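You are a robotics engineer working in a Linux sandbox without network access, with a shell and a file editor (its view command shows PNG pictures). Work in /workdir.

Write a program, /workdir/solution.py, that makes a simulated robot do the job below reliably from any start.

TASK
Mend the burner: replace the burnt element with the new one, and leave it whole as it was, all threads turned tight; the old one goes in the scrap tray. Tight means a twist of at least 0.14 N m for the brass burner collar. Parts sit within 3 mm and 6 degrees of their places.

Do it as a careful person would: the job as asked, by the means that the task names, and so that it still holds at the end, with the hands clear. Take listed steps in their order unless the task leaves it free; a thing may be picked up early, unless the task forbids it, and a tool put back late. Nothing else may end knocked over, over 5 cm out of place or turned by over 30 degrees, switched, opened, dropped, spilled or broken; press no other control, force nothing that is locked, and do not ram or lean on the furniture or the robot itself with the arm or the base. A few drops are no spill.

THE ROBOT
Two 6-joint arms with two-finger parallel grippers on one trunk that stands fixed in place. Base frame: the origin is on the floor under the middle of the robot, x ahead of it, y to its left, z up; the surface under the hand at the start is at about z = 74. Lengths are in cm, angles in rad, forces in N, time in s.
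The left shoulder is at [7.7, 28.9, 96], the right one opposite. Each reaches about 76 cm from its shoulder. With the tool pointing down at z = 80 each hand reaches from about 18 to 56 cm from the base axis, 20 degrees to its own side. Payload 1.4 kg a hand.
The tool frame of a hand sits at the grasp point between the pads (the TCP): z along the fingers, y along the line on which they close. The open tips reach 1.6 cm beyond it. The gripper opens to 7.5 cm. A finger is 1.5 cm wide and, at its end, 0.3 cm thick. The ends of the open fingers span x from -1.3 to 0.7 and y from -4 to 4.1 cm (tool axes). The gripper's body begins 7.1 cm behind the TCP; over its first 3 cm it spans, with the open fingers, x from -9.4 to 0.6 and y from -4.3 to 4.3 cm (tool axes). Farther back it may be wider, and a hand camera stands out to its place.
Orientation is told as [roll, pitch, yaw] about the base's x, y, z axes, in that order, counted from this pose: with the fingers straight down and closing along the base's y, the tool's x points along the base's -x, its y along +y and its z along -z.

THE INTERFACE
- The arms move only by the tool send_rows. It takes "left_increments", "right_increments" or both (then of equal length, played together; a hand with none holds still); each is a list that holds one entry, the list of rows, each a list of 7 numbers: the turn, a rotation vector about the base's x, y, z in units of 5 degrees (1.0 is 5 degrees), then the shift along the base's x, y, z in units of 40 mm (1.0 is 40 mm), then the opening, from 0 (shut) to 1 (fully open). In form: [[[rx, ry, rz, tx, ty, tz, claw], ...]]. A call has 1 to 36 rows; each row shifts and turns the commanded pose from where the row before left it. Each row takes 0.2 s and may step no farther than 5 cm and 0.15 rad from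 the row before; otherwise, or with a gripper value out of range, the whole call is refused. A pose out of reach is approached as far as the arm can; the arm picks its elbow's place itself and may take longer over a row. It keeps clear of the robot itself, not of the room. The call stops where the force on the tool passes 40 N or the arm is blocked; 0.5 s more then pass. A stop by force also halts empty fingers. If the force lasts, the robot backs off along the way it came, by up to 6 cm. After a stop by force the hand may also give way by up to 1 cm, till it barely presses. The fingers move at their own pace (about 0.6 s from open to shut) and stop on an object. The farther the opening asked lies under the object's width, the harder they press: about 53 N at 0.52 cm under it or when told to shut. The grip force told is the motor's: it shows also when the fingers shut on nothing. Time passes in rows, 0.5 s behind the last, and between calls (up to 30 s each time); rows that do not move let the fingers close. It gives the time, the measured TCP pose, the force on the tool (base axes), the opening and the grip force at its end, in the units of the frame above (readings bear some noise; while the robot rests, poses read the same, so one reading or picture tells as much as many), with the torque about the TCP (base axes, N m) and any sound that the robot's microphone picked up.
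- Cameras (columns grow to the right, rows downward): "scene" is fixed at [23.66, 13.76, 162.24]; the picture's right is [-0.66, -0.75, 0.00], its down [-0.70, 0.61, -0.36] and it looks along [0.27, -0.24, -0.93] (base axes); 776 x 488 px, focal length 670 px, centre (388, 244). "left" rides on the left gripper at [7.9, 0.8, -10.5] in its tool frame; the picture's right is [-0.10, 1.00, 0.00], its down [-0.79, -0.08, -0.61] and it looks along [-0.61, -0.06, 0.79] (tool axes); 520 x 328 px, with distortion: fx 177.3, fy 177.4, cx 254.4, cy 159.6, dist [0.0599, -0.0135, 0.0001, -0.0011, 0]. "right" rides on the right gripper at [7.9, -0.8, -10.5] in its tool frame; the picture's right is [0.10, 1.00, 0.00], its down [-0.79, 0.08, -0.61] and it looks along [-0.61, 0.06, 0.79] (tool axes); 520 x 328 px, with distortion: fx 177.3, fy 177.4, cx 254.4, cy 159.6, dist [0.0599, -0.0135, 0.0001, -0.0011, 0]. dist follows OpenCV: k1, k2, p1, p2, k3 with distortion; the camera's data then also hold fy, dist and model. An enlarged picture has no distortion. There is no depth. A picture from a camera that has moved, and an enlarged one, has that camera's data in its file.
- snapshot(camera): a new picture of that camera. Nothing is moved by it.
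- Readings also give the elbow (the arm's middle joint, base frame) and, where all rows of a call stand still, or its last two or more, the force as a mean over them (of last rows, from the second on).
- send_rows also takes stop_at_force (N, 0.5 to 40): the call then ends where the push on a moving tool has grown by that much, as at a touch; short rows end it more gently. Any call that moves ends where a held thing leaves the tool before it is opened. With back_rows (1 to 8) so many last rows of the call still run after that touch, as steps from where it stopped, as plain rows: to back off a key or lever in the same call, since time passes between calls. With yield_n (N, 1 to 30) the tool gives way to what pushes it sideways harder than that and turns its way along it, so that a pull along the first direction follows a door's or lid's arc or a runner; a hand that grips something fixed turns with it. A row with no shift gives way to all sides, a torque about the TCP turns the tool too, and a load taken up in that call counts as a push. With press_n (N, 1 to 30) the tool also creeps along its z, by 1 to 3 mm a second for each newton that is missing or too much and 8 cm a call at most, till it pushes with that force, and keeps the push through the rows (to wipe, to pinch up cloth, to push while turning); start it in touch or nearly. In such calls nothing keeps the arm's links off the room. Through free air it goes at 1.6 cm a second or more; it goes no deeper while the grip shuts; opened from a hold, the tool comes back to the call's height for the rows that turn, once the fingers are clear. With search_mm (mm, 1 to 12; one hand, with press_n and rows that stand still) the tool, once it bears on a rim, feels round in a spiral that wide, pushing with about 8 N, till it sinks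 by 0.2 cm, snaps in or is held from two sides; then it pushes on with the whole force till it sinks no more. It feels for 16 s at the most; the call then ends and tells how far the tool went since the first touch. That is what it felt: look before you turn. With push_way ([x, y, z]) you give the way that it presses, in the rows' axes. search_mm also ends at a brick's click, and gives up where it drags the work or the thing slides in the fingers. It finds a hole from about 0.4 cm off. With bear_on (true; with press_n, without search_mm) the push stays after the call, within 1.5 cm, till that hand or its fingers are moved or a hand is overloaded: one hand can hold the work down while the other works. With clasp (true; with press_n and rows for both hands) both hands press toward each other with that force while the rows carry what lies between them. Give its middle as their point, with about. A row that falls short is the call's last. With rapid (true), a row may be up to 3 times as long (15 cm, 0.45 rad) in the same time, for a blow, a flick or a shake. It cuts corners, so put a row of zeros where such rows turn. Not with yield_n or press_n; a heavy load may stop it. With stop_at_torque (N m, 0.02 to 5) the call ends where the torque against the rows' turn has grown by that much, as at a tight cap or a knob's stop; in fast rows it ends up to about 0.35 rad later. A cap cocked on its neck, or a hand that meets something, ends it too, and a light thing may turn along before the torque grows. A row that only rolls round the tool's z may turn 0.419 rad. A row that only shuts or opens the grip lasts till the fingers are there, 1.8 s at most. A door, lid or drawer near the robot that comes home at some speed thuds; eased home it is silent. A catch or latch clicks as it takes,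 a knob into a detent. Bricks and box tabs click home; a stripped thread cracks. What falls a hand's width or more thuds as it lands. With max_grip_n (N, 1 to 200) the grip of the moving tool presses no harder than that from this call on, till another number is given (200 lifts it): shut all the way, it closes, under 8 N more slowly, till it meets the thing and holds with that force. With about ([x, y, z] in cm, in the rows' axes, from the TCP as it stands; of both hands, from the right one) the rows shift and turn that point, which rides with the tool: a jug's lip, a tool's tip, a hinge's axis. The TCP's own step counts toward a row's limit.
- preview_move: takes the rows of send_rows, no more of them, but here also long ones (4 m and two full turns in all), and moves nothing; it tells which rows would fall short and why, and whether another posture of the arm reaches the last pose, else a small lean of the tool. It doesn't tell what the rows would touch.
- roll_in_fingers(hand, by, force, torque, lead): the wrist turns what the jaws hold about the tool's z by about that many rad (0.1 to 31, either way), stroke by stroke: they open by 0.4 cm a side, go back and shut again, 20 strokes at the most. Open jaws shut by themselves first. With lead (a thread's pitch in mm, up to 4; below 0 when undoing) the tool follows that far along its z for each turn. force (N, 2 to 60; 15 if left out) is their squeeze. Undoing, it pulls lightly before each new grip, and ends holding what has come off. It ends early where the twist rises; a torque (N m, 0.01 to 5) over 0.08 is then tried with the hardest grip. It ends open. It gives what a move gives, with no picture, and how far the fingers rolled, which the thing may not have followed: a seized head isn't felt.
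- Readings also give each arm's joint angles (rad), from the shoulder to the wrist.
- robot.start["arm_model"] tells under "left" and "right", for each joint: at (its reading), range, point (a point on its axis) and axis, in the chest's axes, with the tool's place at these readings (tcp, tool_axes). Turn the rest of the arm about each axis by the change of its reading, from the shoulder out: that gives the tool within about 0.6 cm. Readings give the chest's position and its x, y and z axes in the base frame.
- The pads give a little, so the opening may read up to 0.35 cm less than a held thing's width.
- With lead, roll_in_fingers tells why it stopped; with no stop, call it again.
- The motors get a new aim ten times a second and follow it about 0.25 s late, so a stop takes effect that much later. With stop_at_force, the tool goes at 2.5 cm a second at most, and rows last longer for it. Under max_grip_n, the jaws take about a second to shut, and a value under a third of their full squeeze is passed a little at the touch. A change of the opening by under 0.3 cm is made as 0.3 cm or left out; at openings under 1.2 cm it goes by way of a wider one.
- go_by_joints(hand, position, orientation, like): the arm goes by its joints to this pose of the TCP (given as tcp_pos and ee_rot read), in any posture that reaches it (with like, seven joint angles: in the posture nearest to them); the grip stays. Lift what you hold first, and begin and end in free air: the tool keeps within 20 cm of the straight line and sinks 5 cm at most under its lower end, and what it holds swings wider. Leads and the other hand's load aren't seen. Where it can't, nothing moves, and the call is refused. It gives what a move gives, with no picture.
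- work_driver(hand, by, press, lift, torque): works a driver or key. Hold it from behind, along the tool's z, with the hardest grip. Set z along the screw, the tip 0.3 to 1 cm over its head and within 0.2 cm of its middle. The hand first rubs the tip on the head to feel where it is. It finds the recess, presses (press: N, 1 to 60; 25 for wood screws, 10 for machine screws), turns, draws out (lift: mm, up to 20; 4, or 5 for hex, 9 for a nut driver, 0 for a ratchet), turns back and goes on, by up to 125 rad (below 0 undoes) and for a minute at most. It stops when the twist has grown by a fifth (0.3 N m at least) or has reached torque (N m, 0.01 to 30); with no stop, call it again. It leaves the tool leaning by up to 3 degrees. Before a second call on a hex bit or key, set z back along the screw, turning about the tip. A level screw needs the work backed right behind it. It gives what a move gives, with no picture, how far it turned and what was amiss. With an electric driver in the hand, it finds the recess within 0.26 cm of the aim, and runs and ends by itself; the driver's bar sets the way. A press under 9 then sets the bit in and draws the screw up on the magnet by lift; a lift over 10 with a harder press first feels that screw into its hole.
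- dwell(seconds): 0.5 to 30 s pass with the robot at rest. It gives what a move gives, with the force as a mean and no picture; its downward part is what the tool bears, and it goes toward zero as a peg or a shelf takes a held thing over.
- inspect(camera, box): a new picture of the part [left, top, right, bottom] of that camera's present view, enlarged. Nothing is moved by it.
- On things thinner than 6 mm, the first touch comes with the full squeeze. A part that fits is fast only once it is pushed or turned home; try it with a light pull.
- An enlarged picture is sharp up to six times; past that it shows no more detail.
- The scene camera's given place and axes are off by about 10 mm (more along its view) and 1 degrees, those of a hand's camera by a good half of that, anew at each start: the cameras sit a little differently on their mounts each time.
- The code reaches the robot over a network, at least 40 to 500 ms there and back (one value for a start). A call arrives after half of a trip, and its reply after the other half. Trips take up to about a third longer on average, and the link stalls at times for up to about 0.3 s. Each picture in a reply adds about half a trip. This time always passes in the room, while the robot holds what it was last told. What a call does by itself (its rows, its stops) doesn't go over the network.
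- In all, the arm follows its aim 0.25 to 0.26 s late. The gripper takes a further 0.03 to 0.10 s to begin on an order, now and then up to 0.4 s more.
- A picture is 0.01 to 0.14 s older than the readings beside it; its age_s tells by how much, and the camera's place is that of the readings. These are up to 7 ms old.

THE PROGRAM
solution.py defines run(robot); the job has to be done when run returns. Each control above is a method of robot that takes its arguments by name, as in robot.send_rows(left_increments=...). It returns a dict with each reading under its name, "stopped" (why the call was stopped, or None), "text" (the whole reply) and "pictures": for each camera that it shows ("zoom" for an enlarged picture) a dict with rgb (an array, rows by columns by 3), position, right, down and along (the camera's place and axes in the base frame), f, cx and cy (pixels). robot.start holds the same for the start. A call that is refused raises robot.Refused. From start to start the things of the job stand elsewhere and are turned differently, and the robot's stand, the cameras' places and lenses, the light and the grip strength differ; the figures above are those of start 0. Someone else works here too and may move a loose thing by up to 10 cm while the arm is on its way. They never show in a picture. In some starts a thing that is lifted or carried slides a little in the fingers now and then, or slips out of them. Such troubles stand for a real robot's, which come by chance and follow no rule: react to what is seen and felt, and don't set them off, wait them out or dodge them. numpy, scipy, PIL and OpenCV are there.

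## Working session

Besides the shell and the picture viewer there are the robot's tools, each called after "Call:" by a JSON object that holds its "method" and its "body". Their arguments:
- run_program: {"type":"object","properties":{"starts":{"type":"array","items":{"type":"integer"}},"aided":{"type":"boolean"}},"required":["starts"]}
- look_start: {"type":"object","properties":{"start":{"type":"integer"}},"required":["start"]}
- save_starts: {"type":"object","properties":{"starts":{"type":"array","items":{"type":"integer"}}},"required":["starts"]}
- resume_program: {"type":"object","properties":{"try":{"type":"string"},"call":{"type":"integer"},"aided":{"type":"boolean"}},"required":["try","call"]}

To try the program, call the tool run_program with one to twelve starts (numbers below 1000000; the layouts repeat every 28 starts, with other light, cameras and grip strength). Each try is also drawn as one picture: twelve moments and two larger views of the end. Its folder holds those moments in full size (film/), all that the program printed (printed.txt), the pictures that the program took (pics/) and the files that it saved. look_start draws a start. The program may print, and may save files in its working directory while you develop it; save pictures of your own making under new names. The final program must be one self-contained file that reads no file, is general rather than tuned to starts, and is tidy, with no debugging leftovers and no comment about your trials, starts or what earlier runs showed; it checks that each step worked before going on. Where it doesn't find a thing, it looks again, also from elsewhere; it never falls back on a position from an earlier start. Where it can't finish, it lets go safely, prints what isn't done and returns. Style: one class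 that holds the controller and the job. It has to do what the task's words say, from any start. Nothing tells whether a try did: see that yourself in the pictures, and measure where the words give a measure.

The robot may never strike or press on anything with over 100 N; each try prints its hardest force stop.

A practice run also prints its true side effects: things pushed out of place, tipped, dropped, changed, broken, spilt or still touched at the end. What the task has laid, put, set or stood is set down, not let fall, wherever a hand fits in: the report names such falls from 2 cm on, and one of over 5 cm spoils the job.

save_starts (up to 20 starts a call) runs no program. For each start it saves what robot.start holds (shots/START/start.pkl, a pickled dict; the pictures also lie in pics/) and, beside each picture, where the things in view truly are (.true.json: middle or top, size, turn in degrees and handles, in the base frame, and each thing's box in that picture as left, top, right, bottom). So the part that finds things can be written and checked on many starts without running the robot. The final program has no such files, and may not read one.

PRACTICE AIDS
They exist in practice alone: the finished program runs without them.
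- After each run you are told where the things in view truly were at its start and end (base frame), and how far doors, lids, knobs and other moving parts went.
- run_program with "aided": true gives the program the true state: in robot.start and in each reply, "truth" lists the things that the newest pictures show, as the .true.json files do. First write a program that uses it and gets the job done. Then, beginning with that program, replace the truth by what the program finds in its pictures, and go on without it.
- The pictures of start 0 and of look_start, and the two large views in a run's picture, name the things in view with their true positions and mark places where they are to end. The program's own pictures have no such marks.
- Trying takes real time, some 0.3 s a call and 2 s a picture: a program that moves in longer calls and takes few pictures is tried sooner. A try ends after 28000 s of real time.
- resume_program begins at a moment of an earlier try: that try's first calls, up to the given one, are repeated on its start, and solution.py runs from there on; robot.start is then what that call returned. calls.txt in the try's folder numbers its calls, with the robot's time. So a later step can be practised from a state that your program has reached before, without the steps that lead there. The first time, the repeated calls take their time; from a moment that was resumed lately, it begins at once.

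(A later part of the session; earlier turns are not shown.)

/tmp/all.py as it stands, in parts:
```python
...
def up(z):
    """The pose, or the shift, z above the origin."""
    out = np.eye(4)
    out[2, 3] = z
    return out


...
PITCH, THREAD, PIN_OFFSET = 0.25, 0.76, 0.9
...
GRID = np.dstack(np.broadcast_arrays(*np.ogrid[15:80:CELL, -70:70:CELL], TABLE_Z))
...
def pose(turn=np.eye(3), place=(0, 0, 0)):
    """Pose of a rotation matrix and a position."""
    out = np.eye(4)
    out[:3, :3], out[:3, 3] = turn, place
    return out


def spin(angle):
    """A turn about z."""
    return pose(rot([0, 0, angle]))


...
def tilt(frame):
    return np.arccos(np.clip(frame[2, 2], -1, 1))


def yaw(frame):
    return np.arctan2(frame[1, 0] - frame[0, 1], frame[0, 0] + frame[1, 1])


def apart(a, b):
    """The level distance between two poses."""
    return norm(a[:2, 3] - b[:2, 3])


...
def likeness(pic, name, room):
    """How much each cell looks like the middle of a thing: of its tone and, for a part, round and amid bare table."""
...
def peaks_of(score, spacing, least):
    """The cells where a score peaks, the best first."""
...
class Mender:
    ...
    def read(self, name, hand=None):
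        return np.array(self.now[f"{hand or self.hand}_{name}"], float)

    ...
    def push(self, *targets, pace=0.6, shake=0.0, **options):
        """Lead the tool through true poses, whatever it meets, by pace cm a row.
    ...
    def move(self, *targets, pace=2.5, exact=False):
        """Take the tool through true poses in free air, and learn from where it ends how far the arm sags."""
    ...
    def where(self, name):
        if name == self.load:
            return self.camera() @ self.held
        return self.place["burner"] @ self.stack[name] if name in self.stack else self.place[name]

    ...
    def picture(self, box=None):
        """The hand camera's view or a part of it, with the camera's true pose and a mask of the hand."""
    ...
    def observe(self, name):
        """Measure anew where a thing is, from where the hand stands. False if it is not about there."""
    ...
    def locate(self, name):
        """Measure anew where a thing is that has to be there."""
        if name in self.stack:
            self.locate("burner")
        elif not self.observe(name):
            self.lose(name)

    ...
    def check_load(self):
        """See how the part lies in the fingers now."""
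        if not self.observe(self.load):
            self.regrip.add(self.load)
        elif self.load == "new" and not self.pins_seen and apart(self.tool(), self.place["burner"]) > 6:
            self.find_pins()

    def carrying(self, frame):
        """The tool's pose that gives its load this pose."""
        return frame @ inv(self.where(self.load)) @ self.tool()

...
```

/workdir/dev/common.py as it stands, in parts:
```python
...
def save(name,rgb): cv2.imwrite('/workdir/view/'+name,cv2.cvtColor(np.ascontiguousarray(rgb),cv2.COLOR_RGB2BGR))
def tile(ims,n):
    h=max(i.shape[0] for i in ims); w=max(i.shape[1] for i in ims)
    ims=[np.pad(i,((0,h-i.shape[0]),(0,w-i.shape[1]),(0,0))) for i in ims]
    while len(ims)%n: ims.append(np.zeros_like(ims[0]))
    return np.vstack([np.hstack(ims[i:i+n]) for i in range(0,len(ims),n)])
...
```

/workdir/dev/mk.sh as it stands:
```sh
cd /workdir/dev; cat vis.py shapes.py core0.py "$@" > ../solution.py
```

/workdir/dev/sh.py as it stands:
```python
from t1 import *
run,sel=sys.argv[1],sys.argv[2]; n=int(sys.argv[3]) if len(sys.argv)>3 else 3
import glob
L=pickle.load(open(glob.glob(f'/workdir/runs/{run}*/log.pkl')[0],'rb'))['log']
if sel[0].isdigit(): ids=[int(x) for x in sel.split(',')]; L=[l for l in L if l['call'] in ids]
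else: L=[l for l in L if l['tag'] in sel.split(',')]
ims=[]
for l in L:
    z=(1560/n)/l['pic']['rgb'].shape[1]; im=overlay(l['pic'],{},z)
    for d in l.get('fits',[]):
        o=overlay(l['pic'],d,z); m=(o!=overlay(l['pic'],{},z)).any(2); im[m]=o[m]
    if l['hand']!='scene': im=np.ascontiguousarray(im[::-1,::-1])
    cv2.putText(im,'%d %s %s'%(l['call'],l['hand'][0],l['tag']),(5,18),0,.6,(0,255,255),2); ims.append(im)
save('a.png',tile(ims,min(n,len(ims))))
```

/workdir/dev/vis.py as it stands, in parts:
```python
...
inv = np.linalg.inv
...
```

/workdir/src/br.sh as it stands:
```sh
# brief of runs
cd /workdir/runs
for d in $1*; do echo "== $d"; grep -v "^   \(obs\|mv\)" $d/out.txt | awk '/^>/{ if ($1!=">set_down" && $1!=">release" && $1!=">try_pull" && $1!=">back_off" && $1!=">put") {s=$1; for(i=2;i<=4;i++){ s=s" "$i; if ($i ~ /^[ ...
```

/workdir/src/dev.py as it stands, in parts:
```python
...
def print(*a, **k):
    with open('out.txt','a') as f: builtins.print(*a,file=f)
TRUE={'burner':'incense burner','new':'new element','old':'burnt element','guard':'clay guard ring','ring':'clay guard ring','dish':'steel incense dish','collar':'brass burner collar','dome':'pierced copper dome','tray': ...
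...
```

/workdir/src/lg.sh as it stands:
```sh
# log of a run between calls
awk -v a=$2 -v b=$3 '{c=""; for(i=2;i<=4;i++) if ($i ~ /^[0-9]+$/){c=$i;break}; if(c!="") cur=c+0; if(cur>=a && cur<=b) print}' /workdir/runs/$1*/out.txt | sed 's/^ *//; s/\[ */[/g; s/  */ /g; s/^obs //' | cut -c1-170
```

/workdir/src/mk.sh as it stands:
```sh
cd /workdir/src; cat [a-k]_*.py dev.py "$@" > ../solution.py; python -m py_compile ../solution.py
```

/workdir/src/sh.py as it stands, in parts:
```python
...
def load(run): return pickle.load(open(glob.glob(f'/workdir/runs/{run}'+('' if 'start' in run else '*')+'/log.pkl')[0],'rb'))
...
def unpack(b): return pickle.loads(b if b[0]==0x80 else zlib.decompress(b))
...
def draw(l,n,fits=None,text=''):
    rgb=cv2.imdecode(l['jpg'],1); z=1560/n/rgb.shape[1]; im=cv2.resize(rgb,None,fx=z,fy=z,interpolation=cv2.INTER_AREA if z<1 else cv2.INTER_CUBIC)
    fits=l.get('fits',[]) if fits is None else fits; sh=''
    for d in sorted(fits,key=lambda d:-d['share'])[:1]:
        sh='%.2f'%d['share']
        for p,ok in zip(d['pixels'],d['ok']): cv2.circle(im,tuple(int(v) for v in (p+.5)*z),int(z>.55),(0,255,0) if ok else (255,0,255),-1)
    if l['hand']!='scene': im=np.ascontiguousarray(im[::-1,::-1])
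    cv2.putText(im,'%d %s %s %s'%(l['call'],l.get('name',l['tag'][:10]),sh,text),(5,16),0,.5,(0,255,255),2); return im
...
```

```bash
cd /workdir/src && cat off.py sh2.py sh.py mock.py; ls ../runs | tail -15
```

```text
from sh import *
import time
open('/tmp/all.py','w').write(''.join(open(f).read() for f in sorted(glob.glob('/workdir/src/[a-k]_*.py'))))
exec(compile(''.join(open(f).read() for f in sorted(glob.glob('/workdir/src/[a-k]_*.py'))),'/tmp/all.py','exec'))
np.set_printoptions(suppress=True,linewidth=200)
TRUE={'burner':'incense burner','new':'new element','old':'burnt element','guard':'clay guard ring','ring':'clay guard ring','dish':'steel incense dish','collar':'brass burner collar','dome':'pierced copper dome','tray':'scrap tray','block':'spares block'}
HALF={'burner':3.1,'new':1.2,'old':1.2,'guard':.85,'ring':.85,'dish':.75,'collar':2.55,'dome':2.9,'tray':1.1,'block':.85}
def marks(pic,model,out):
    pts,px,nr,st=model(out.frame)
    if len(px)<3: return []
    seen,clear=edge_offsets(pic,px,nr,st,3)
    return [dict(pixels=px,ok=(clear>.2)&(abs(seen)<1.2),share=out.share)]
def setup(l,name):
    pic=picture(l); C=pic['pose']; T=l['things']
    group=[name]+(list(l['stack']) if name=='burner' else [])
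    bodies=BODIES[name]+[b for n in group[1:] for b in placed(BODIES[n],l['stack'][n])]
    return pic,solid_edges(pic,bodies,[b for n in T if n not in group for b in placed(BODIES[n],inv(C)@T[n])],.25 if name=='burner' else .2)
def spread_of(pic,doubt):
    axes=np.kron(np.eye(2),pic['pose'][:3,:3]); return axes.T@np.diag(doubt)**2@axes
from sh import *
n=int(sys.argv[1]); ims=[]
for a in sys.argv[2:]:
    run,sel=a.split(':'); ims+=[draw(l,n,[] if 'x' in sel else None) for l in load(run)['log'] if str(l['call']) in sel.split(',')]
save('a.png',tile(ims,n))
import pickle,glob,sys,cv2,numpy as np
sys.path.append('/workdir/dev'); from common import save,tile
def load(run): return pickle.load(open(glob.glob(f'/workdir/runs/{run}'+('' if 'start' in run else '*')+'/log.pkl')[0],'rb'))
import zlib
def unpack(b): return pickle.loads(b if b[0]==0x80 else zlib.decompress(b))
def picture(l):
    p=dict(l['pic']); p['rgb']=cv2.imdecode(l['jpg'],1); p['hidden']=cv2.imdecode(l['hidden'],0)>0; p['maps']={}; p['soft']=cv2.GaussianBlur(p['rgb'].astype(np.float32),(0,0),.7); return p
def draw(l,n,fits=None,text=''):
    rgb=cv2.imdecode(l['jpg'],1); z=1560/n/rgb.shape[1]; im=cv2.resize(rgb,None,fx=z,fy=z,interpolation=cv2.INTER_AREA if z<1 else cv2.INTER_CUBIC)
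    fits=l.get('fits',[]) if fits is None else fits; sh=''
    for d in sorted(fits,key=lambda d:-d['share'])[:1]:
        sh='%.2f'%d['share']
        for p,ok in zip(d['pixels'],d['ok']): cv2.circle(im,tuple(int(v) for v in (p+.5)*z),int(z>.55),(0,255,0) if ok else (255,0,255),-1)
    if l['hand']!='scene': im=np.ascontiguousarray(im[::-1,::-1])
    cv2.putText(im,'%d %s %s %s'%(l['call'],l.get('name',l['tag'][:10]),sh,text),(5,16),0,.5,(0,255,255),2); return im
if __name__=='__main__':
    run,sel=sys.argv[1:3]; n=int(sys.argv[3]) if len(sys.argv)>3 else 4
    L=load(run)['log']
    if '-' in sel: a,b=map(int,sel.split('-')); L=[l for l in L if a<=l['call']<=b]
    elif sel[0].isdigit(): L=[l for l in L if str(l['call']) in sel.split(',')]
    else: L=[l for l in L if any(k==l.get('name') or k in l['tag'] for k in sel.split(','))]
    save('a.png',tile([draw(l,n,[] if len(sys.argv)>4 else None) for l in L],min(n,len(L))))
from off import *
import common,json
class Rob:
    class Refused(Exception): pass
    def __init__(s,n):
        s.start=common.start(n); s.tr=common.truth(n); s.now=dict(s.start); s.T={}; s.load=None; s.t=0; s.hits={}; s.calls=0
        g=lambda k:pose(rot([0,0,np.radians(s.tr[TRUE[k]]['yaw'])]),[*s.tr[TRUE[k]]['centre'][:2],74])
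        s.P={k:g(k) for k in('burner','tray','new')}; s.P.update({k:s.P['burner']@up(PARTS[k].seat) for k in('old','guard','collar','dome')})
        for h in SIDE: s.T[h]=pose(Rotation.from_euler('xyz',s.start[h+'_ee_rot']).as_matrix()@attitude(0,0),s.start[h+'_tcp_pos'])
        s.cmd=dict(s.T)
    def dwell(s,seconds): return s.now
    def send_rows(s,**k):
        h=[x for x in SIDE if x+'_increments' in k][0]; rows=np.array(k[h+'_increments'][0]); now=s.now=dict(s.now,stopped=None); s.calls+=1; s.t+=1+.2*len(rows); Ts=[]
        assert len(rows)<=36 and norm(rows[:,:3],axis=1).max()*5<np.degrees(.15) and norm(rows[:,3:6],axis=1).max()*4<5,rows
        for r in rows:
            if r[6]>0: s.load=None; now[h+'_opening']=7.5*r[6]
            elif not s.load:
                c=[n for n in('collar','guard','new','old','dome') if norm(apply(s.P[n],(0,0,PARTS[n].band[0]+.7))-apply(s.T[h],(0,0,1)))<.8]
                now[h+'_opening']=PARTS[c[0]].width if c else 0
                if c: s.load=c[0]; s.rel=inv(s.T[h])@s.P[c[0]]
            s.cmd[h]=s.T[h]=nudged(s.cmd[h],np.r_[np.radians(r[:3]*5),r[3:6]*4])
            if s.load:
                n=s.load; F=s.T[h]@s.rel; z0=s.P[n][2,3]
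                if apart(F,s.P['burner'])<1:
                    dz=max(74+PARTS[n].seat+THREAD*(n=='collar')-F[2,3],0)
                    if n=='collar' and (z0<79.955 or dz>0 and r[2]<-.1):
                        z=min(z0+np.radians(r[2]*5)/6.283*.25,79.96); dz=max(z,79.2)-F[2,3]; now[h+'_moment']=[0,0,.5*(z<79.2001)]
                        if z<79.2 and 'stop_at_torque' in k: now['stopped']='torque'
                else: dz=max(74+.4*(apart(F,s.P['tray'])<4)-extent(n,F)[0],0)
                s.T[h]=up(dz)@s.T[h]; s.P[n]=up(dz)@F
            Ts.append(s.T[h])
        if now['stopped']: s.cmd[h]=s.T[h]
        Ts=np.array(Ts); J,Tr,_=s.b.solve(h,Ts); ok=alike(Tr,Ts,.03,.5)
        if not ok[-1] or (~ok).sum()>2 and s.calls>3: s.hits['unreach']=s.hits.get('unreach',0)+1
        H=np.vstack([HULL,[(0,y*(now[h+'_opening']/2+.2),1.4,.3) for y in(1,-1)]]); pts=carried(Ts,H[:,:3])
        for n,o in s.tr.items():
            if (n in TRUE.values() and n!='spares block') or 'size' not in o: continue
            q=(pts-o['centre'])@rot([0,0,np.radians(o.get('yaw',0))]); d=(norm(np.maximum(abs(q)-np.array(o['size'])/2,0),axis=2)-H[:,3]).min()
            if n=='leaflet':
                sx,sy,sz=np.array(o['size'])/2; sg=np.sign(((np.array([0,0,0])-o['centre'])@rot([0,0,np.radians(o['yaw'])]))[1]); nn=np.array([sg*sz,sy])/np.hypot(sy,sz)
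                d=(np.maximum(norm(np.maximum(abs(q)-np.array(o['size'])/2,0),axis=2),q[...,1:]@nn-.5)-H[:,3]).min()
            if d<.05: s.hits[n[:6]]=min(s.hits.get(n[:6],(9,)),(float(round(d,1)),s.b.done,s.calls))
        now.update({h+'_tcp_pos':s.T[h][:3,3],h+'_ee_rot':Rotation.from_matrix(s.T[h][:3,:3]@attitude(0,0).T).as_euler('xyz'),h+'_joint angles':J[-1]}); return now
class M(Mender):
    def picture(s,box=None): s.robot.t+=.6; s.pics=getattr(s,'pics',0)+1; return dict(hidden=np.zeros(3))
    def sight(s,*a): return True
    def observe(s,name):
        s.picture(); F=s.robot.P[name]
        if name!='burner': s.record(name,F)
        return True
    def find_pins(s): s.pins_seen=True
    def spot_on_burner(s,name): return False
    def spot(s,name,*a): s.place[name]=s.robot.P[name]; return True
    def map_table(s):
        if 'burner' in s.lost or s.room.any(): return
        for h in('left','right','scene'):
            p=s.lenses[h]; rgb=p['rgb']
            if 'dist' in p: rgb=cv2.undistort(rgb,np.array([[p['f'],0,p['cx']],[0,p['fy'],p['cy']],[0,0,1]]),np.array(p['dist']))
            pic=dict(p,soft=cv2.GaussianBlur(rgb.astype(np.float32),(0,0),.7),hidden=np.zeros(rgb.shape[:2],bool),pose=pose(common.camR(p),p['position']))
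            s.room=np.maximum(s.room,bare_table(pic,s.place['burner']))
    def release(s,support):
        T=s.tool(); s.notes.append('%s>%s %s l%.2f h%.1f'%(s.load,s.hand[0],'(%.0f,%.0f)'%tuple(T[:2,3]) if support=='table' else support[0],np.arcsin(-T[2,0]),np.angle(np.exp(1j*(np.arctan2(-T[0,1],T[1,1])-s.bearing(T[:3,3]))))))
        super().release(support)
    def reach_for_collar(s,way):
        l,h=super().reach_for_collar(way); s.notes.append('scr %s l%.2f %.1f..%.1f'%(s.hand[0],l,h[0],h[-1])); return l,h
if __name__=='__main__':
  for n in map(int,sys.argv[1:]):
    t=time.time(); r=Rob(n); r.b=b=M(r); b.notes=[]; b.mend()
    print(n,'t%.0f calls %d pics %d cpu %.0f'%(r.t,r.calls,b.pics,time.time()-t),r.hits,' | '.join(b.notes[:6]))
025_start20
026_start14
026_start2
026_start37
026_start8
027_start0
027_start10
027_start11
027_start12
027_start13
027_start4
027_start5
027_start6
027_start7
027_start8
```

```bash
cd /workdir/src && cat > x10.py <<'E'
RESUME=('027_start7',271)
def rel(b):
    F=b.where('collar'); return (F[:3,3]-b.place['burner'][:3,3]-(0,0,5.2)).round(2)
def job(b):
    goal=inv(b.place['burner'])@b.where('collar'); goal=up(5.2+THREAD)@spin(yaw(goal))
    print('guard',(b.where('guard')[:3,3]-b.place['burner'][:3,3]).round(2))
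    for off in ((0,0),(.15,0),(-.15,0),(0,.15),(0,-.15),(.25,0),(-.25,0),(0,.25),(0,-.25)):
        G=lambda h:pose(place=(*off,h))@b.place['burner']@goal
        for i in range(3):
            b.move(b.carrying(G(3.7)),pace=.6,exact=True); b.locate('burner'); b.check_load()
            if apart(b.where('collar'),G(0))<.06: break
        print('OFF',off,rel(b))
        tool=b.carrying(G(0))
        for level in np.arange(3.3,-.6,-.3):
            b.push(up(level)@tool,pace=.3); lag=b.tool()[2,3]-tool[2,3]-level
            print('  L %.1f lag %.2f'%(level+THREAD,lag),rel(b),b.read('ft_force'))
            if lag>.4: break
        b.locate('burner'); b.observe('collar')
        print('  END',rel(b),[(n,b.tr[TRUE[n]]['centre'],b.tr[TRUE[n]]['tilt']) for n in('burner','collar','ring','dish') if TRUE[n] in b.fresh])
        b.push(up(3.8)@tool,pace=.4)
E
sh mk.sh x10.py
```

```text
(no output)
```

Call:
{"method": "resume_program", "body": {"try": "027_start7", "call": 271, "aided": true}}

```text
start 7: the program ran to its end; ended at 658 s after 180 calls; force stops 0; side effects: ib collar is still touched; picture: runs/028_start7/film.png
truly, at the start (base frame, cm): incense burner middle [46.5, -10.7, 77.1], turned -92.0 degrees; new element middle [39.4, -28.3, 75.2], turned -129.0 degrees; pierced copper dome middle [46.5, -10.7, 86.5], turned -92.0 degrees; brass burner collar middle [46.5, -10.7, 81.7], turned -92.0 degrees; scrap tray top [52.3, 8.0, 74.4], turned -90.0 degrees; red stone bangle middle [40.3, -63.7, 74.6], turned 90.0 degrees; scrap tray middle [52.3, 8.0, 75.1], turned -90.0 degrees; red stone bangle middle [40.3, -72.5, 74.6], turned 90.0 degrees; gold stone bangle middle [49.0, -63.7, 74.8], turned 90.0 degrees; spares block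 middle [52.3, -36.5, 74.8], turned -90.0 degrees; white stone bangle middle [49.0, -72.5, 74.6], turned 90.0 degrees; pink mailer right inner wall middle [48.1, 35.1, 74.1], turned to 0.0 degrees (shut 90.0, open 0.0); white stone bangle middle [57.7, -63.7, 74.6], turned 90.0 degrees
truly, at the end (base frame, cm): incense burner middle [46.2, -10.8, 77.1], turned -92.0 degrees; new element middle [46.2, -10.8, 80.4], turned -92.0 degrees; clay guard ring middle [46.2, -10.9, 81.1], turned -85.0 degrees; steel incense dish middle [46.2, -11.0, 82.4], turned -76.0 degrees; pierced copper dome middle [40.3, 1.3, 76.9], turned -75.0 degrees; brass burner collar middle [46.2, -11.0, 86.4], turned 38.0 degrees; burnt element middle [51.7, 6.5, 75.6], turned -60.0 degrees; scrap tray top [52.3, 8.0, 74.4], turned -90.0 degrees; scrap tray middle [52.3, 8.0, 75.1], turned -90.0 degrees; spares block middle [52.3, -36.5, 74.8], turned -90.0 degrees; leaflet middle [72.5, -26.3, 87.3], turned -89.0 degrees; pink mailer right front ear middle [39.4, 43.0, 74.1], turned to -0.0 degrees (shut 90.0, open 0.0); pink mailer right inner wall middle [48.1, 35.1, 74.1], turned to 0.0 degrees (shut 90.0, open 0.0); pink mailer right wall top middle [48.1, 38.5, 74.1], turned to 0.0 degrees (shut 90.0, open 0.0); pink mailer right outer wall middle [48.1, 42.0, 74.1], turned to -0.0 degrees (shut 90.0, open 0.0); pink mailer front wall middle [39.3, 55.0, 74.1], turned to 0.0 degrees (shut 90.0, open 0.0)
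truly, parts that move: pink mailer right inner wall turns from 90 (shut) to 0 (open) degrees: 0 at the start, 0 to 0 on the way, 0 at the end; pink mailer right front ear turns from 90 (shut) to 0 (open) degrees: -0 at the start, -0 to -0 on the way, -0 at the end; pink mailer right wall top turns from 90 (shut) to 0 (open) degrees: 0 at the start, 0 to 0 on the way, 0 at the end; pink mailer right outer wall turns from 90 (shut) to 0 (open) degrees: -0 at the start, -0 to -0 on the way, -0 at the end; pink mailer front wall turns from 90 (shut) to 0 (open) degrees: 0 at the start, 0 to 0 on the way, 0 at the end; pink mailer right back ear turns from 90 (shut) to 0 (open) degrees: 0 at the start, 0 to 0 on the way, 0 at the end; pink mailer back wall turns from 90 (shut) to 0 (open) degrees: -0 at the start, -0 to -0 on the way, -0 at the end; pink mailer right lid wing turns from 90 (shut) to 0 (open) degrees: 0 at the start, 0 to 0 on the way, 0 at the end
```

```bash
cd /workdir/runs/028_start7 && grep -v '^   ' out.txt | sed 's/\[ */[/g; s/  */ /g; s/ \]/]/g' | awk '/^ L/{printf "%s/%s%s,%s ", $2,$4,$5,$6; next}{print ""; print}' | grep -v '^$' | cut -c1-420
```

```text
guard [0.11 0.06 6.27]
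OFF (0, 0) [-0.03 -0.05 4.27]
4.1/-0.15[0.1,0.03 3.8/-0.00[-0.04,-0.04 3.5/-0.01[-0.03,-0. 3.2/0.03[0.06,0.02 2.9/-0.09[0.06,0.05 2.6/-0.29[-0.07,-0.02 2.3/0.02[-0.,0.04 2.0/0.16[0.07,0.04 1.7/-0.04[-0.06,-0.02 1.4/0.16[0.18,0.11 1.1/-0.07[-0.07,-0.02 0.8/0.00[0.07,0.04 0.5/0.28[0.05,0.01 
 END [0.03 0. 0.75] [('burner', [46.5, -10.7, 77.1], 0), ('collar', [46.5, -10.7, 82.5], 0), ('dish', [46.5, -10.6, 82.4], 0)]
OFF (0.15, 0) [0.12 -0.01 4.42]
4.1/0.07[0.19,0.02 3.8/0.14[0.24,-0.01 3.5/0.10[0.16,-0.05 3.2/-0.08[0.13,-0.02 2.9/0.17[0.15,-0.02 2.6/0.11[0.25,0.03 2.3/0.08[0.29,0.04 2.0/-0.09[0.2,0.13 1.7/0.21[0.3,0. 1.4/0.02[0.25,0.04 1.1/-0.14[0.19,-0.02 0.8/0.00[0.15,-0.06 0.5/0.26[0.12,-0.04 
 END [0.05 0.01 0.73] [('burner', [46.5, -10.7, 77.1], 0), ('collar', [46.5, -10.7, 82.5], 0), ('dish', [46.5, -10.6, 82.4], 0)]
OFF (-0.15, 0) [-0.23 -0.02 4.26]
4.1/0.08[-0.23,0.03 3.8/0.06[-0.13,0.07 3.5/0.08[-0.11,0. 3.2/0.09[-0.08,0.06 2.9/0.09[-0.13,-0.02 2.6/0.22[-0.14,-0. 2.3/0.24[-0.11,0.02 2.0/0.14[-0.1,-0.02 1.7/0.04[-0.07,-0.01 1.4/0.08[-0.13,-0.03 1.1/-0.09[-0.22,-0.01 0.8/0.16[-0.,0.04 0.5/0.28[-0.02,0.03 
 END [0.03 0.01 0.75] [('burner', [46.3, -10.8, 77.1], 0), ('collar', [46.3, -10.8, 82.5], 0), ('dish', [46.3, -10.7, 82.4], 0)]
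OFF (0, 0.15) [-0.16 0.15 4.18]
4.1/0.13[0.02,0.2 3.8/-0.19[-0.01,0.18 3.5/0.03[0.12,0.24 3.2/-0.03[-0.01,0.17 2.9/0.03[-0.03,0.19 2.6/-0.13[-0.09,0.1 2.3/-0.06[0.07,0.17 2.0/-0.00[0.02,0.21 1.7/0.02[0.02,0.09 1.4/-0.13[-0.12,0.18 1.1/-0.06[-0.05,0.14 0.8/0.02[0.04,0.02 0.5/0.30[0.07,0.1 
 END [0.07 0.02 0.75] [('burner', [46.2, -10.7, 77.1], 0), ('collar', [46.2, -10.7, 82.5], 0), ('dish', [46.2, -10.5, 82.4], 0)]
OFF (0, -0.15) [0.01 -0.16 4.4]
4.1/0.02[0.03,-0.16 3.8/0.10[0.01,-0.13 3.5/0.36[0.07,-0.09 3.2/0.65[0.12,-0.09 
 END [0.07 0.04 3.78] [('burner', [46.2, -10.7, 77.1], 0), ('collar', [46.2, -10.7, 85.5], 1), ('ring', [46.2, -10.6, 81.1], 0)]
OFF (0.25, 0) [0.29 -0.03 4.16]
4.1/0.10[0.27,0.01 3.8/0.14[0.31,0. 3.5/0.40[0.32,-0. 
 END [0.35 -0.01 3.9] [('burner', [46.2, -10.7, 77.1], 0), ('collar', [46.5, -10.8, 85.7], 0), ('ring', [46.2, -10.6, 81.1], 0), ('dish', [46.1, -10.6, 82.4], 0)]
OFF (-0.25, 0) [-0.36 0.09 4.37]
4.1/0.01[-0.22,-0.01 3.8/0.06[-0.24,0.15 3.5/-0.09[-0.25,-0.06 3.2/0.09[-0.27,0.02 2.9/-0.04[-0.27,-0.02 2.6/0.06[-0.19,0.05 2.3/0.06[-0.21,-0.03 2.0/0.17[-0.14,0.03 1.7/0.07[-0.24,-0.01 1.4/0.24[-0.24,-0.01 1.1/0.09[-0.24,-0.01 0.8/0.27[-0.07,0.11 0.5/0.38[0.04,0.1 
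 END [0.04 0.04 0.85] [('burner', [46.2, -10.7, 77.1], 0), ('collar', [46.1, -10.7, 82.6], 3), ('dish', [46.0, -10.7, 82.4], 0)]
OFF (0, 0.25) [-0.1 0.16 4.44]
4.1/0.14[0.06,0.35 3.8/0.20[0.26,0.36 3.5/0.28[0.45,0.4 3.2/0.37[0.26,0.36 2.9/0.56[0.37,0.4 
 END [0.4 0.39 3.46] [('burner', [46.2, -10.7, 77.1], 0), ('collar', [46.5, -10.3, 85.2], 1), ('ring', [46.0, -10.7, 81.1], 0)]
OFF (0, -0.25) [0.13 -0.28 4.18]
4.1/-0.14[-0.1,-0.15 3.8/0.11[0.12,-0.26 3.5/-0.10[-0.15,-0.3 3.2/-0.31[-0.09,-0.35 2.9/0.08[-0.04,-0.25 2.6/0.12[-0.01,-0.21 2.3/0.13[0.03,-0.22 2.0/-0.27[-0.19,-0.22 1.7/0.09[-0.13,-0.3 1.4/0.20[0.15,-0.17 1.1/0.14[-0.,-0.27 0.8/0.24[0.12,-0.15 0.5/0.36[0.08,0.05 
 END [0.03 0.01 0.76] [('burner', [46.2, -10.8, 77.1], 0), ('collar', [46.2, -10.8, 82.5], 0), ('dish', [46.2, -11.0, 82.4], 0)]
END calls 451 clock 657.9 real 295 cpu 12
```

```bash
cd /workdir/runs && for d in 02[67]*; do grep -h '^   pins' $d/out.txt | sed "s/^ */$d /; s/\[ */[/g; s/  */ /g; s/true \[[^]]*\]//; s/err.*//; s/_start/./" ; done | cut -c1-90
```

```text
026.14 pins 207 True [63. 31.4 -4.8 -12.7 -66. ] y-66  t0 y114 
026.14 pins 217 True [60. 29.2 -13.7 -15.8 -1.5] y-67  t0 y114 
026.2 pins 167 True [83. 41.2 -27.8 -32.7 42. ] y42  t0 y-139 
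026.37 pins 197 True [84. 42. -35.5 -37.5 40.5] y41  t0 y-139 
027.0 pins 181 True [86. 40.1 7.5 -18.3 63. ] y63  t0 y61 
027.10 pins 175 True [97. 45.5 -24.9 -30.6 -18. ] y-18  t0 y-17 
027.11 pins 186 True [93. 45.6 4.3 -8.1 45. ] y45  t0 y-133 
027.12 pins 313 False [165. 79.1 50.3 12.5 -3. ] y-171  t30 y-172 
027.12 pins 317 False [166. 80.1 78.5 23.3 -3. ] y120  t1 y120 
027.12 pins 329 True [105. 51.1 -0.8 -22.3 -3. ] y117  t1 y120 
027.13 pins 171 False [105. 46.8 18. -10.3 72. ] y0  t0 y68 
027.13 pins 175 False [104. 50.5 28.4 -2.8 72. ] y0  t0 y68 
027.13 pins 179 False [106. 49. 22.4 -9.7 72. ] y105  t1 y173 
027.13 pins 191 False [6. 1.8 0. -1.5 70.5] y105  t0 y173 
027.13 pins 195 False [6. 1.8 0. -1.5 70.5] y105  t0 y173 
027.13 pins 198 False [6. 1.9 0. -1.3 70.5] y60  t0 y128 
027.13 pins 210 False [27. 1.1 0.1 0. 0. ] y60  t0 y128 
027.13 pins 214 False [28. 2.7 1.2 0.5 -28.5] y60  t1 y128 
027.13 pins 217 False [29. 1.7 0.4 0. -7.5] y45  t1 y113 
027.13 pins 220 False [28. 2.3 1. 0. -25.5] y60  t1 y128 
027.13 pins 234 False [25. 0.5 0.4 -0. 4.5] y60  t0 y128 
027.13 pins 238 False [27. 2.4 1.6 0.5 -34.5] y60  t0 y128 
027.13 pins 241 False [27. 1.6 1.4 0.1 -34.5] y60  t1 y128 
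027.13 pins 255 False [24. 0.5 0.2 -0.1 -45. ] y60  t0 y128 
027.13 pins 259 False [27. 3. 2.3 0.8 -34.5] y60  t0 y128 
027.13 pins 262 False [25. 1.9 1.9 0. 4.5] y45  t1 y113 
027.13 pins 278 False [25. 0.6 0.3 -0.1 4.5] y45  t0 y113 
027.13 pins 282 False [24. 2.4 1.4 0.5 -12. ] y45  t0 y113 
027.13 pins 285 False [25. 2.5 1. 0.5 -15. ] y60  t1 y128 
027.13 pins 299 False [26. 0.6 0.6 0. -36. ] y60  t0 y128 
027.13 pins 303 False [27. 2.2 1.1 0.4 -34.5] y60  t0 y128 
027.13 pins 306 False [25. 1.8 1.3 0.5 -37.5] y60  t1 y128 
027.13 pins 318 False [24. 1. 0.4 0. 4.5] y60  t0 y128 
027.13 pins 322 False [25. 3.4 1.4 0.7 -21. ] y60  t1 y128 
027.13 pins 325 False [25. 2.5 0.8 0.4 -21. ] y60  t1 y128 
027.13 pins 337 False [29. 1.2 0. 0. -7.5] y60  t0 y128 
027.13 pins 341 False [29. 2.7 1. 0.4 -25.5] y60  t0 y128 
027.13 pins 344 False [30. 1.8 0.4 0. -19.5] y45  t1 y113 
027.13 pins 362 False [24. 0.2 0.2 -0.2 -37.5] y45  t0 y114 
027.13 pins 366 False [26. 1.9 1. 0.4 -15. ] y45  t0 y114 
027.13 pins 369 False [25. 2.5 1. 0.4 -15. ] y60  t1 y129 
027.4 pins 176 True [75. 35.2 -20.3 -27. -90. ] y-90  t0 y89 
027.5 pins 168 True [65. 30.8 -5.7 -9.4 -27. ] y-27  t0 y-28 
027.6 pins 192 True [60. 28.9 -10.4 -15.4 24. ] y24  t0 y24 
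027.7 pins 184 True [123. 60.7 12.3 -16. 48. ] y48  t0 y-129 
027.8 pins 199 True [94. 46. -25.1 -30.6 54. ] y54  t0 y-127 
```

```bash
cd /workdir/src && sh br.sh 027_start13 | cut -c1-700; sh br.sh 027_start12 | cut -c1-500
```

```text
== 027_start13
>find burner 0 >find tray 6 >calibrate 6 >find new 25 >survey 28 >take dome table 32 >unscrew 49 >take collar table 109 >take guard table 127 >take old tray 145 >take new burner 163 
     pins 171 False [105.   46.8  18.  -10.3  72. ] y0 true [46.2, -31.2, 75.2] t0 y68 err [0.82 0.29 0.  ]
     pins 175 False [104.   50.5  28.4  -2.8  72. ] y0 true [46.1, -31.1, 77.3] t0 y68 err [0.66 0.23 0.02]
     pins 179 False [106.   49.   22.4  -9.7  72. ] y105 true [46.6, -2.2, 77.5] t1 y173 err [-0.08  0.54  0.14]
>take new burner 185 
     pins 191 False [ 6.   1.8  0.  -1.5 70.5] y105 true [47.0, -2.0, 75.2] t0 y173 err [0.01 0.76 0.16]
     pins 195 False [ 6.   1.8  0.  -1.5 70.5] y105 true [47.0, -2.0, 76.9] t0 y173 err [0.01 0.76 0.17]
     pins 198 False [ 6.   1.9  0.  -1.3 70.5] y60 true [46.5, -2.1, 77.9] t0 y128 err [0.   0.62 0.13]
>take new burner 204 
     pins 210 False [27.   1.1  0.1  0.   0. ] y60 true [46.8, -1.9, 75.2] t0 y128 err [0.03 0.62 0.14]
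     pins 214 False [ 28.    2.7   1.2   0.5 -28.5] y60 true [46.8, -1.9, 77.1] t1 y128 err [0.14 0.67 0.15]
     pins 217 False [29.   1.7  0.4  0.  -7.5] y45 true [46.3, -2.3, 77.7] t1 y113 err [0.06 0.78 0.2 ]
     pins 220 False [ 28.    2.3   1.    0.  -25.5] y60 true [46.3, -2.1, 77.6] t1 y128 err [0.1  0.59 0.11]
>take new burner 226 
     pins 234 False [25.   0.5  0.4 -0.   4.5] y60 true [46.9, -1.8, 75.2] t0 y128 err [0.05 0.63 0.14]
     pins 238 False [ 27.    2.4   1.6   0.5 -34.5] y60 true [46.9, -1.8, 77.0] t0 y128 err [0.04 0.71 0.11]
     pins 241 False [ 27.    1.6   1.4   0.1 -34.5] y60 true [46.3, -2.2, 77.7] t1 y128 err [0.04 0.63 0.21]
>take new burner 247 
     pins 255 False [ 24.    0.5   0.2  -0.1 -45. ] y60 true [46.8, -2.0, 75.2] t0 y128 err [-0.05  0.78  0.17]
     pins 259 False [ 27.    3.    2.3   0.8 -34.5] y60 true [46.6, -2.1, 76.9] t0 y128 err [0.04 0.74 0.13]
     pins 262 False [25.   1.9  1.9  0.   4.5] y45 true [46.2, -2.5, 77.5] t1 y113 err [0.05 0.77 0.13]
>take new burner 268 
     pins 278 False [25.   0.6  0.3 -0.1  4.5] y45 true [46.8, -2.1, 75.2] t0 y113 err [0.04 0.69 0.12]
     pins 282 False [ 24.    2.4   1.4   0.5 -12. ] y45 true [46.8, -2.1, 76.9] t0 y113 err [0.01 0.66 0.1 ]
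     pins 285 False [ 25.    2.5   1.    0.5 -15. ] y60 true [46.3, -2.2, 77.6] t1 y128 err [0.07 0.64 0.12]
>take new burner 291 
     pins 299 False [ 26.    0.6   0.6   0.  -36. ] y60 true [46.9, -1.9, 75.2] t0 y128 err [0.   0.71 0.15]
     pins 303 False [ 27.    2.2   1.1   0.4 -34.5] y60 true [47.0, -2.0, 77.1] t0 y128 err [-0.02  0.79  0.13]
     pins 306 False [ 25.    1.8   1.3   0.5 -37.5] y60 true [46.4, -2.4, 77.6] t1 y128 err [-0.04  0.72  0.16]
>take new burner 312 
     pins 318 False [24.   1.   0.4  0.   4.5] y60 true [46.8, -2.0, 75.2] t0 y128 err [0.02 0.61 0.14]
     pins 322 False [ 25.    3.4   1.4   0.7 -21. ] y60 true [46.7, -2.2, 76.8] t1 y128 err [0.02 0.8  0.22]
     pins 325 False [ 25.    2.5   0.8   0.4 -21. ] y60 true [46.5, -2.4, 77.6] t1 y128 err [-0.08  0.79  0.16]
>take new burner 331 
     pins 337 False [29.   1.2  0.   0.  -7.5] y60 true [46.9, -2.1, 75.2] t0 y128 err [-0.03  0.73  0.14]
     pins 341 False [ 29.    2.7   1.    0.4 -25.5] y60 true [46.7, -2.1, 77.1] t0 y128 err [0.06 0.76 0.18]
     pins 344 False [ 30.    1.8   0.4   0.  -19.5] y45 true [46.3, -2.4, 77.6] t1 y113 err [-0.02  0.69  0.19]
>take new burner 350 
     pins 362 False [ 24.    0.2   0.2  -0.2 -37.5] y45 true [46.8, -2.0, 75.2] t0 y114 err [0.03 0.69 0.15]
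     pins 366 False [ 26.    1.9   1.    0.4 -15. ] y45 true [46.7, -2.0, 76.9] t0 y114 err [0.03 0.69 0.18]
     pins 369 False [ 25.    2.5   1.    0.4 -15. ] y60 true [46.2, -2.3, 77.6] t1 y129 err [0.08 0.63 0.11]
  Giving up: a step failed again and again. Not done: plug in the new element; put back the guard ring and the dish; put on the collar; tighten the collar; put on the dome.
>let_go 375 
  END calls 378 clock 587.0 real 659 cpu 46
== 027_start12
>find burner 0 >find tray 5 >calibrate 5 >find new 24 >survey 32 >take dome table 36 >unscrew 53 >take collar table 114 >take guard table 132 >take old tray 150 >take new burner 168 
  Trying again: the new element is not where it was.
>find new 174 >take new burner 206 
  Trying again: the new element is not where it was.
>find new 213 >calibrate 252 >take new burner 282 
  Trying again: the new element is not where it was.
>find new 288 >take new burner 296 
     pins 313 False [165.   79.1  50.3  12.5  -3. ] y-171 true [64.5, -36.4, 76.6] t30 y-172 err [-0.31  1.02 -0.05]
     pins 317 False [166.   80.1  78.5  23.3  -3. ] y120 true [37.6, -6.9, 77.4] t1 y120 err [-0.63  0.71  0.2 ]
>take new burner 323 
     pins 329 True [105.   51.1  -0.8 -22.3  -3. ] y117 true [38.4, -6.2, 75.2] t1 y120 err [-0.67  0.79  0.17]
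>seat 335 >take guard burner 358 >seat 369 >take collar burner 390 >seat 404 >tighten 426 >twist_home 486 >twist_home 501 >take dome burner 510 >seat 522 
  The burner is mended.
>let_go 539 
  END calls 542 clock 977.9 real 1232 cpu 172
```

```bash
cd /workdir/src && sh lg.sh 027_start12 168 320 | grep -v '^mv' | grep -v ' burner 0' | cut -c1-120; python - <<'E'
from off import *
D=load('027_start12')
for l in D['log']:
    if 168<l['call']<300 and 'spot' in l['tag'] and 'observe' not in l['tag']:
        f=max(l.get('fits',[]),key=lambda f:f['share'],default=None)
        if f: F=l['pic']['pose']@f['F']; print(l['call'],'%.2f'%f['share'],F[:3,3].round(0),'t%.0f'%np.degrees(tilt(F)),end=' | ')
E
```

```text
168 old 0.77 [52.96 15.09 74.86] t2.8 y15 true [53.6, 13.8, 75.6] t3 y-75 err [-0.69 1.26 0.46]
>take new burner 168 305.1 r [52.35 14.74 81.25] F [0.3, -0.3, -0.1] M [0.05, -0.04, 0.04] op 5.63 0.0
172 new 0.49 FAIL [55.37 -55.64 79.71] t174.1 y-111 true [60.1, -30.9, 75.2] t0 y-164 err [-4.83 -24.81 3.31]
Trying again: the new element is not where it was.
>back_off 172 318.5 r [55.31 -54.79 83.87] F [0.3, -0.2, -1.0] M [0.01, 0.02, -0.02] op 5.63 0.0
>find new 174 322.1 r [55.26 -54.81 89.23] F [-0.5, -0.3, -0.8] M [0.0, -0.01, -0.03] op 5.63 0.0
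182 new 0.39 FAIL [55.45 -57.43 77.42] t127.2 y36 true [60.1, -30.9, 75.2] t0 y-164 err [-4.11 -27.31 1.49]
190 new 0.47 FAIL [54.43 -54.17 75.75] t68.4 y55 true [60.1, -30.9, 75.2] t0 y-164 err [-4.79 -23.95 0.99]
198 new 0.43 FAIL [48.59 -66.74 77.3 ] t158.6 y-137 true [60.1, -30.9, 75.2] t0 y-164 err [-11.82 -35.52 0.98]
206 new 0.57 [56.49 -57.42 78.83] t161.6 y-138 true [60.1, -30.9, 75.2] t0 y-164 err [-3.87 -26.25 2.49]
>take new burner 206 394.6 r [53.91 -55.74 89.66] F [-7.0, 3.9, -1.6] M [-0.03, -0.04, 0.02] op 5.63 0.0
209 new 0.54 [55.49 -56.32 78.27] t166.0 y-135 true [60.1, -30.9, 75.2] t0 y-164 err [-4.81 -25.22 1.91]
211 new 0.41 FAIL [55.49 -56.32 78.27] t166.0 y-135 true [60.1, -30.9, 75.2] t0 y-164 err [-4.81 -25.22 1.91]
Trying again: the new element is not where it was.
>back_off 211 404.7 r [54.59 -55.35 77.44] F [0.6, 0.7, -0.6] M [-0.01, 0.0, 0.05] op 5.63 0.1
>find new 213 408.4 r [54.68 -55.35 83.36] F [2.5, -0.1, -2.3] M [-0.02, -0.06, 0.03] op 5.63 0.0
221 new 0.41 FAIL [54.73 -58.76 76.1 ] t101.1 y87 true [60.1, -30.9, 75.2] t0 y-164 err [-4.2 -27.92 0.67]
229 new 0.50 FAIL [41.38 -24.88 79.05] t174.2 y-76 true [60.1, -30.9, 75.2] t0 y-164 err [-18.79 5.92 2.65]
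237 new 0.47 FAIL [56.27 -64.49 78.38] t160.5 y0 true [60.1, -30.9, 75.2] t0 y-164 err [-3.83 -33.99 2.05]
245 new 0.48 FAIL [55.18 -57.13 75.85] t89.3 y60 true [60.1, -30.9, 75.2] t0 y-164 err [-3.89 -26.84 0.67]
>calibrate 252 504.9 l [32.15 33.94 103.98] F [0.8, -0.1, -0.2] M [-0.01, 0.03, 0.0] op 7.5 0.0
>take new burner 282 557.9 l [43.96 29.88 100.07] F [-2.3, 1.2, -1.7] M [0.0, -0.03, 0.01] op 3.01 0.0
286 new 0.04 FAIL [58.82 -28.57 73.5 ] t1.5 y0 true [64.4, -36.4, 75.1] t30 y-173 err [-5.56 7.8 -0.4 ]
Trying again: the new element is not where it was.
>back_off 286 567.8 r [58.31 -28.51 80.84] F [0.7, -0.3, 0.6] M [-0.01, -0.01, 0.0] op 5.63 0.0
>find new 288 571.6 r [58.31 -28.44 86.73] F [-1.2, -0.7, -1.6] M [0.0, -0.01, 0.02] op 5.63 0.0
296 new 0.89 [64.23 -36.67 73.84] t30.6 y-171 true [64.4, -36.4, 75.1] t30 y-173 err [-0.25 0.34 -0.22]
>take new burner 296 579.7 r [57.52 -35.74 90.02] F [1.1, 0.0, 0.7] M [0.03, 0.01, 0.03] op 5.63 0.1
299 new 0.86 [64.24 -36.09 73.95] t30.5 y-171 true [64.4, -36.4, 75.1] t30 y-173 err [-0.25 0.91 -0.12]
301 new 0.65 [64.2 -35.97 73.89] t30.5 y-171 true [64.4, -36.4, 75.1] t30 y-173 err [-0.29 1.04 -0.18]
303 new 0.61 [64.2 -35.99 73.96] t30.6 y-171 true [64.4, -36.4, 75.1] t30 y-173 err [-0.28 1.02 -0.11]
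305 new 0.66 [64.2 -36.07 73.93] t30.5 y-171 true [64.4, -36.4, 75.1] t30 y-173 err [-0.28 0.94 -0.14]
307 new 0.64 [64.19 -36.07 73.95] t30.6 y-171 true [64.4, -36.4, 75.1] t30 y-173 err [-0.29 0.93 -0.12]
309 new 0.61 [64.21 -35.96 73.96] t30.7 y-171 true [64.4, -36.4, 75.1] t30 y-173 err [-0.27 1.05 -0.11]
312 new H 0.61 [64.25 -35.99 75.51] t30.7 y-171 true [64.5, -36.4, 76.6] t30 y-172 err [-0.31 1.02 -0.05]
pins 313 False [165. 79.1 50.3 12.5 -3. ] y-171 true [64.5, -36.4, 76.6] t30 y-172 err [-0.31 1.02 -0.05]
>put burner 313 606.6 r [63.66 -35.33 78.66] F [1.0, -0.1, -1.3] M [0.01, -0.01, 0.03] op 3.44 56.9
316 new H 0.72 [36.97 -6.2 76.4 ] t0.4 y120 true [37.6, -6.9, 77.4] t1 y120 err [-0.63 0.71 0.2 ]
pins 317 False [166. 80.1 78.5 23.3 -3. ] y120 true [37.6, -6.9, 77.4] t1 y120 err [-0.63 0.71 0.2 ]
>set_down 317 616.3 r [35.87 -6.14 79.48] F [0.1, 0.5, 1.1] M [0.01, 0.0, -0.01] op 3.42 57.4
>release table 319 622.4 r [36.39 -5.52 77.21] F [-0.5, -0.7, 2.1] M [-0.01, 0.08, 0.06] op 3.42 56.9
177 0.11 [ 49. -57.  74.] t1 | 178 0.14 [ 57. -59.  74.] t0 | 179 0.10 [ 60. -68.  74.] t0 | 180 0.57 [ 55. -57.  77.] t127 | 185 0.23 [ 56. -56.  74.] t1 | 186 0.10 [ 64. -56.  74.] t0 | 187 0.11 [ 65. -56.  74.] t0 | 188 0.72 [ 42. -25.  78.] t163 | 193 0.16 [ 48. -57.  74.] t2 | 194 0.15 [ 39. -58.  74.] t1 | 195 0.17 [ 56. -67.  74.] t0 | 196 0.62 [ 49. -67.  77.] t159 | 201 0.17 [ 49. -56.  74.] t1 | 202 0.17 [ 56. -57.  74.] t2 | 203 0.23 [ 57. -65.  74.] t2 | 204 0.65 [ 57. -57.  78.] t160 | 216 0.13 [ 49. -57.  74.] t1 | 217 0.13 [ 56. -57.  74.] t0 | 218 0.11 [ 40. -58.  74.] t0 | 219 0.57 [ 55. -59.  76.] t101 | 224 0.22 [ 57. -56.  74.] t1 | 225 0.11 [ 65. -56.  74.] t0 | 226 0.10 [ 65. -56.  74.] t0 | 227 0.75 [ 41. -25.  79.] t174 | 232 0.18 [ 47. -57.  74.] t2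 | 233 0.15 [ 39. -57.  74.] t0 | 234 0.17 [ 39. -66.  74.] t1 | 235 0.57 [ 56. -64.  78.] t160 | 240 0.17 [ 48. -57.  74.] t1 | 241 0.16 [ 56. -57.  74.] t1 | 242 0.23 [ 57. -65.  74.] t1 | 243 0.56 [ 57. -65.  76.] t72 | 248 0.18 [59. 28. 74.] t1 | 249 0.23 [59. 38. 74.] t1 | 250 0.15 [65. 10. 74.] t0 | 251 0.63 [60. 32. 78.] t131 | 270 0.26 [ 56. -50.  74.] t2 | 271 0.48 [ 59. -28.  74.] t1 | 272 0.21 [ 63. -50.  75.] t1 | 273 0.65 [ 40. -50.  75.] t55 | 276 0.14 [65. 10. 74.] t2 | 277 0.16 [69. -5. 74.] t1 | 278 0.14 [57. 31. 74.] t0 | 279 0.52 [56. 29. 74.] t52 | 282 0.79 [ 59. -29.  73.] t1 | 291 0.31 [ 64. -35.  74.] t0 | 292 0.20 [ 49. -57.  74.] t1 | 293 0.12 [ 69. -29.  74.] t1 | 294 0.93 [ 64. -36.  74.] t30 | 
```

```bash
cd /workdir/src && python - <<'E'
from off import *
D=load('027_start12'); ims=[]
for l in D['log']:
    if l['tag'].startswith('map_table') and (l['call']<32 or 168<l['call']<300):
        st=unpack(D['states'][l['call']]); pic=picture(l); sc=likeness(pic,'new',st['room'])
        pk=list(islice(peaks_of(sc,4,.003),8)); print(l['call'],l['hand'][0],pic['pose'][:3,3].round(0),*['(%.0f,%.0f)%.3f'%(*GRID[c][:2],sc[c]) for c in pk])
        if len(ims)<2 or l['call'] in(269,): ims.append(draw(l,2,[]))
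    elif 24<l['call']<33: 
        f=max(l.get('fits',[]),key=lambda f:f['share'],default=None)
        if f: F=l['pic']['pose']@f['F']; print('  ',l['call'],'%.2f'%f['share'],F[:3,3].round(0),'t%.0f'%np.degrees(tilt(F)))
save('a.png',tile(ims[:2],2))
E
```

```text
3 r [ 23. -24. 109.] (64,-30)0.145 (60,-30)0.128 (75,-57)0.128 (42,32)0.126 (49,32)0.122 (78,-3)0.116 (75,4)0.112 (74,-6)0.109
23 r [ 22. -24. 109.] (56,-56)0.228 (68,-54)0.204 (60,-30)0.202 (42,34)0.176 (57,25)0.170 (62,-55)0.165 (48,34)0.162 (60,38)0.162
26 r [ 23. -24. 109.] (55,-55)0.236 (68,-54)0.204 (49,34)0.200 (57,25)0.168 (42,34)0.167 (60,-30)0.155 (60,38)0.155 (62,-55)0.151
   27 0.22 [ 56. -56.  74.] t2
   28 0.10 [ 65. -56.  74.] t0
   29 0.06 [47. 33. 74.] t0
   30 0.72 [ 56. -55.  78.] t174
   32 0.53 [ 55. -56.  80.] t174
176 r [ 35. -46. 109.] (48,-58)0.300 (40,-58)0.266 (40,-66)0.259 (60,-31)0.231 (56,-66)0.205 (56,-58)0.170 (48,-66)0.163 (63,-57)0.127
184 r [ 23. -24. 109.] (42,-24)0.324 (56,-55)0.226 (60,-30)0.220 (68,-54)0.206 (49,34)0.196 (42,34)0.164 (63,-55)0.155 (78,-2)0.126
192 r [ 23. -35. 109.] (40,-58)0.342 (48,-58)0.287 (40,-66)0.269 (42,-26)0.204 (47,-66)0.164 (56,-66)0.147 (70,-6)0.119 (74,-4)0.113
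200 r [ 34. -31. 109.] (48,-57)0.319 (60,-30)0.273 (56,-56)0.236 (68,-54)0.217 (58,24)0.213 (57,-66)0.202 (44,-25)0.191 (48,-66)0.164
215 r [ 32. -45. 109.] (40,-58)0.369 (48,-58)0.343 (40,-66)0.309 (60,-31)0.242 (56,-58)0.188 (48,-66)0.174 (63,-57)0.156 (80,-62)0.135
223 r [ 23. -24. 109.] (42,-24)0.323 (60,-30)0.243 (56,-56)0.209 (68,-54)0.207 (42,34)0.199 (49,34)0.176 (63,-55)0.163 (42,-12)0.155
231 r [ 23. -35. 109.] (39,-58)0.390 (39,-66)0.328 (48,-58)0.299 (42,-26)0.192 (56,-66)0.170 (47,-66)0.157 (65,-21)0.116 (54,-58)0.112
239 r [ 34. -31. 109.] (60,-30)0.309 (48,-57)0.309 (57,-56)0.239 (58,24)0.217 (68,-54)0.205 (57,-66)0.202 (44,-25)0.189 (64,-56)0.164
247 r [ 27.  -9. 109.] (58,26)0.224 (60,39)0.167 (80,38)0.157 (78,-4)0.154 (72,3)0.111 (58,32)0.111 (66,6)0.109 (70,-4)0.108
269 l [ 22.  24. 108.] (58,-24)0.473 (56,-48)0.198 (75,42)0.146 (56,28)0.132 (41,38)0.128 (58,39)0.125 (62,-48)0.123 (40,-52)0.122
275 l [ 23.  35. 108.] (65,14)0.156 (67,-4)0.136 (57,29)0.132 (40,39)0.130 (55,39)0.123 (72,2)0.110 (48,39)0.107 (74,44)0.107
281 l [ 34.  30. 108.] (58,-24)0.393 (58,39)0.157 (58,28)0.152 (66,13)0.151 (79,70)0.145 (66,-24)0.137 (68,-4)0.136 (44,6)0.130
290 r [ 37. -30. 109.] (48,-57)0.297 (64,-36)0.265 (57,23)0.235 (57,-56)0.218 (68,-54)0.210 (57,-66)0.191 (69,-6)0.178 (75,-66)0.146
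```

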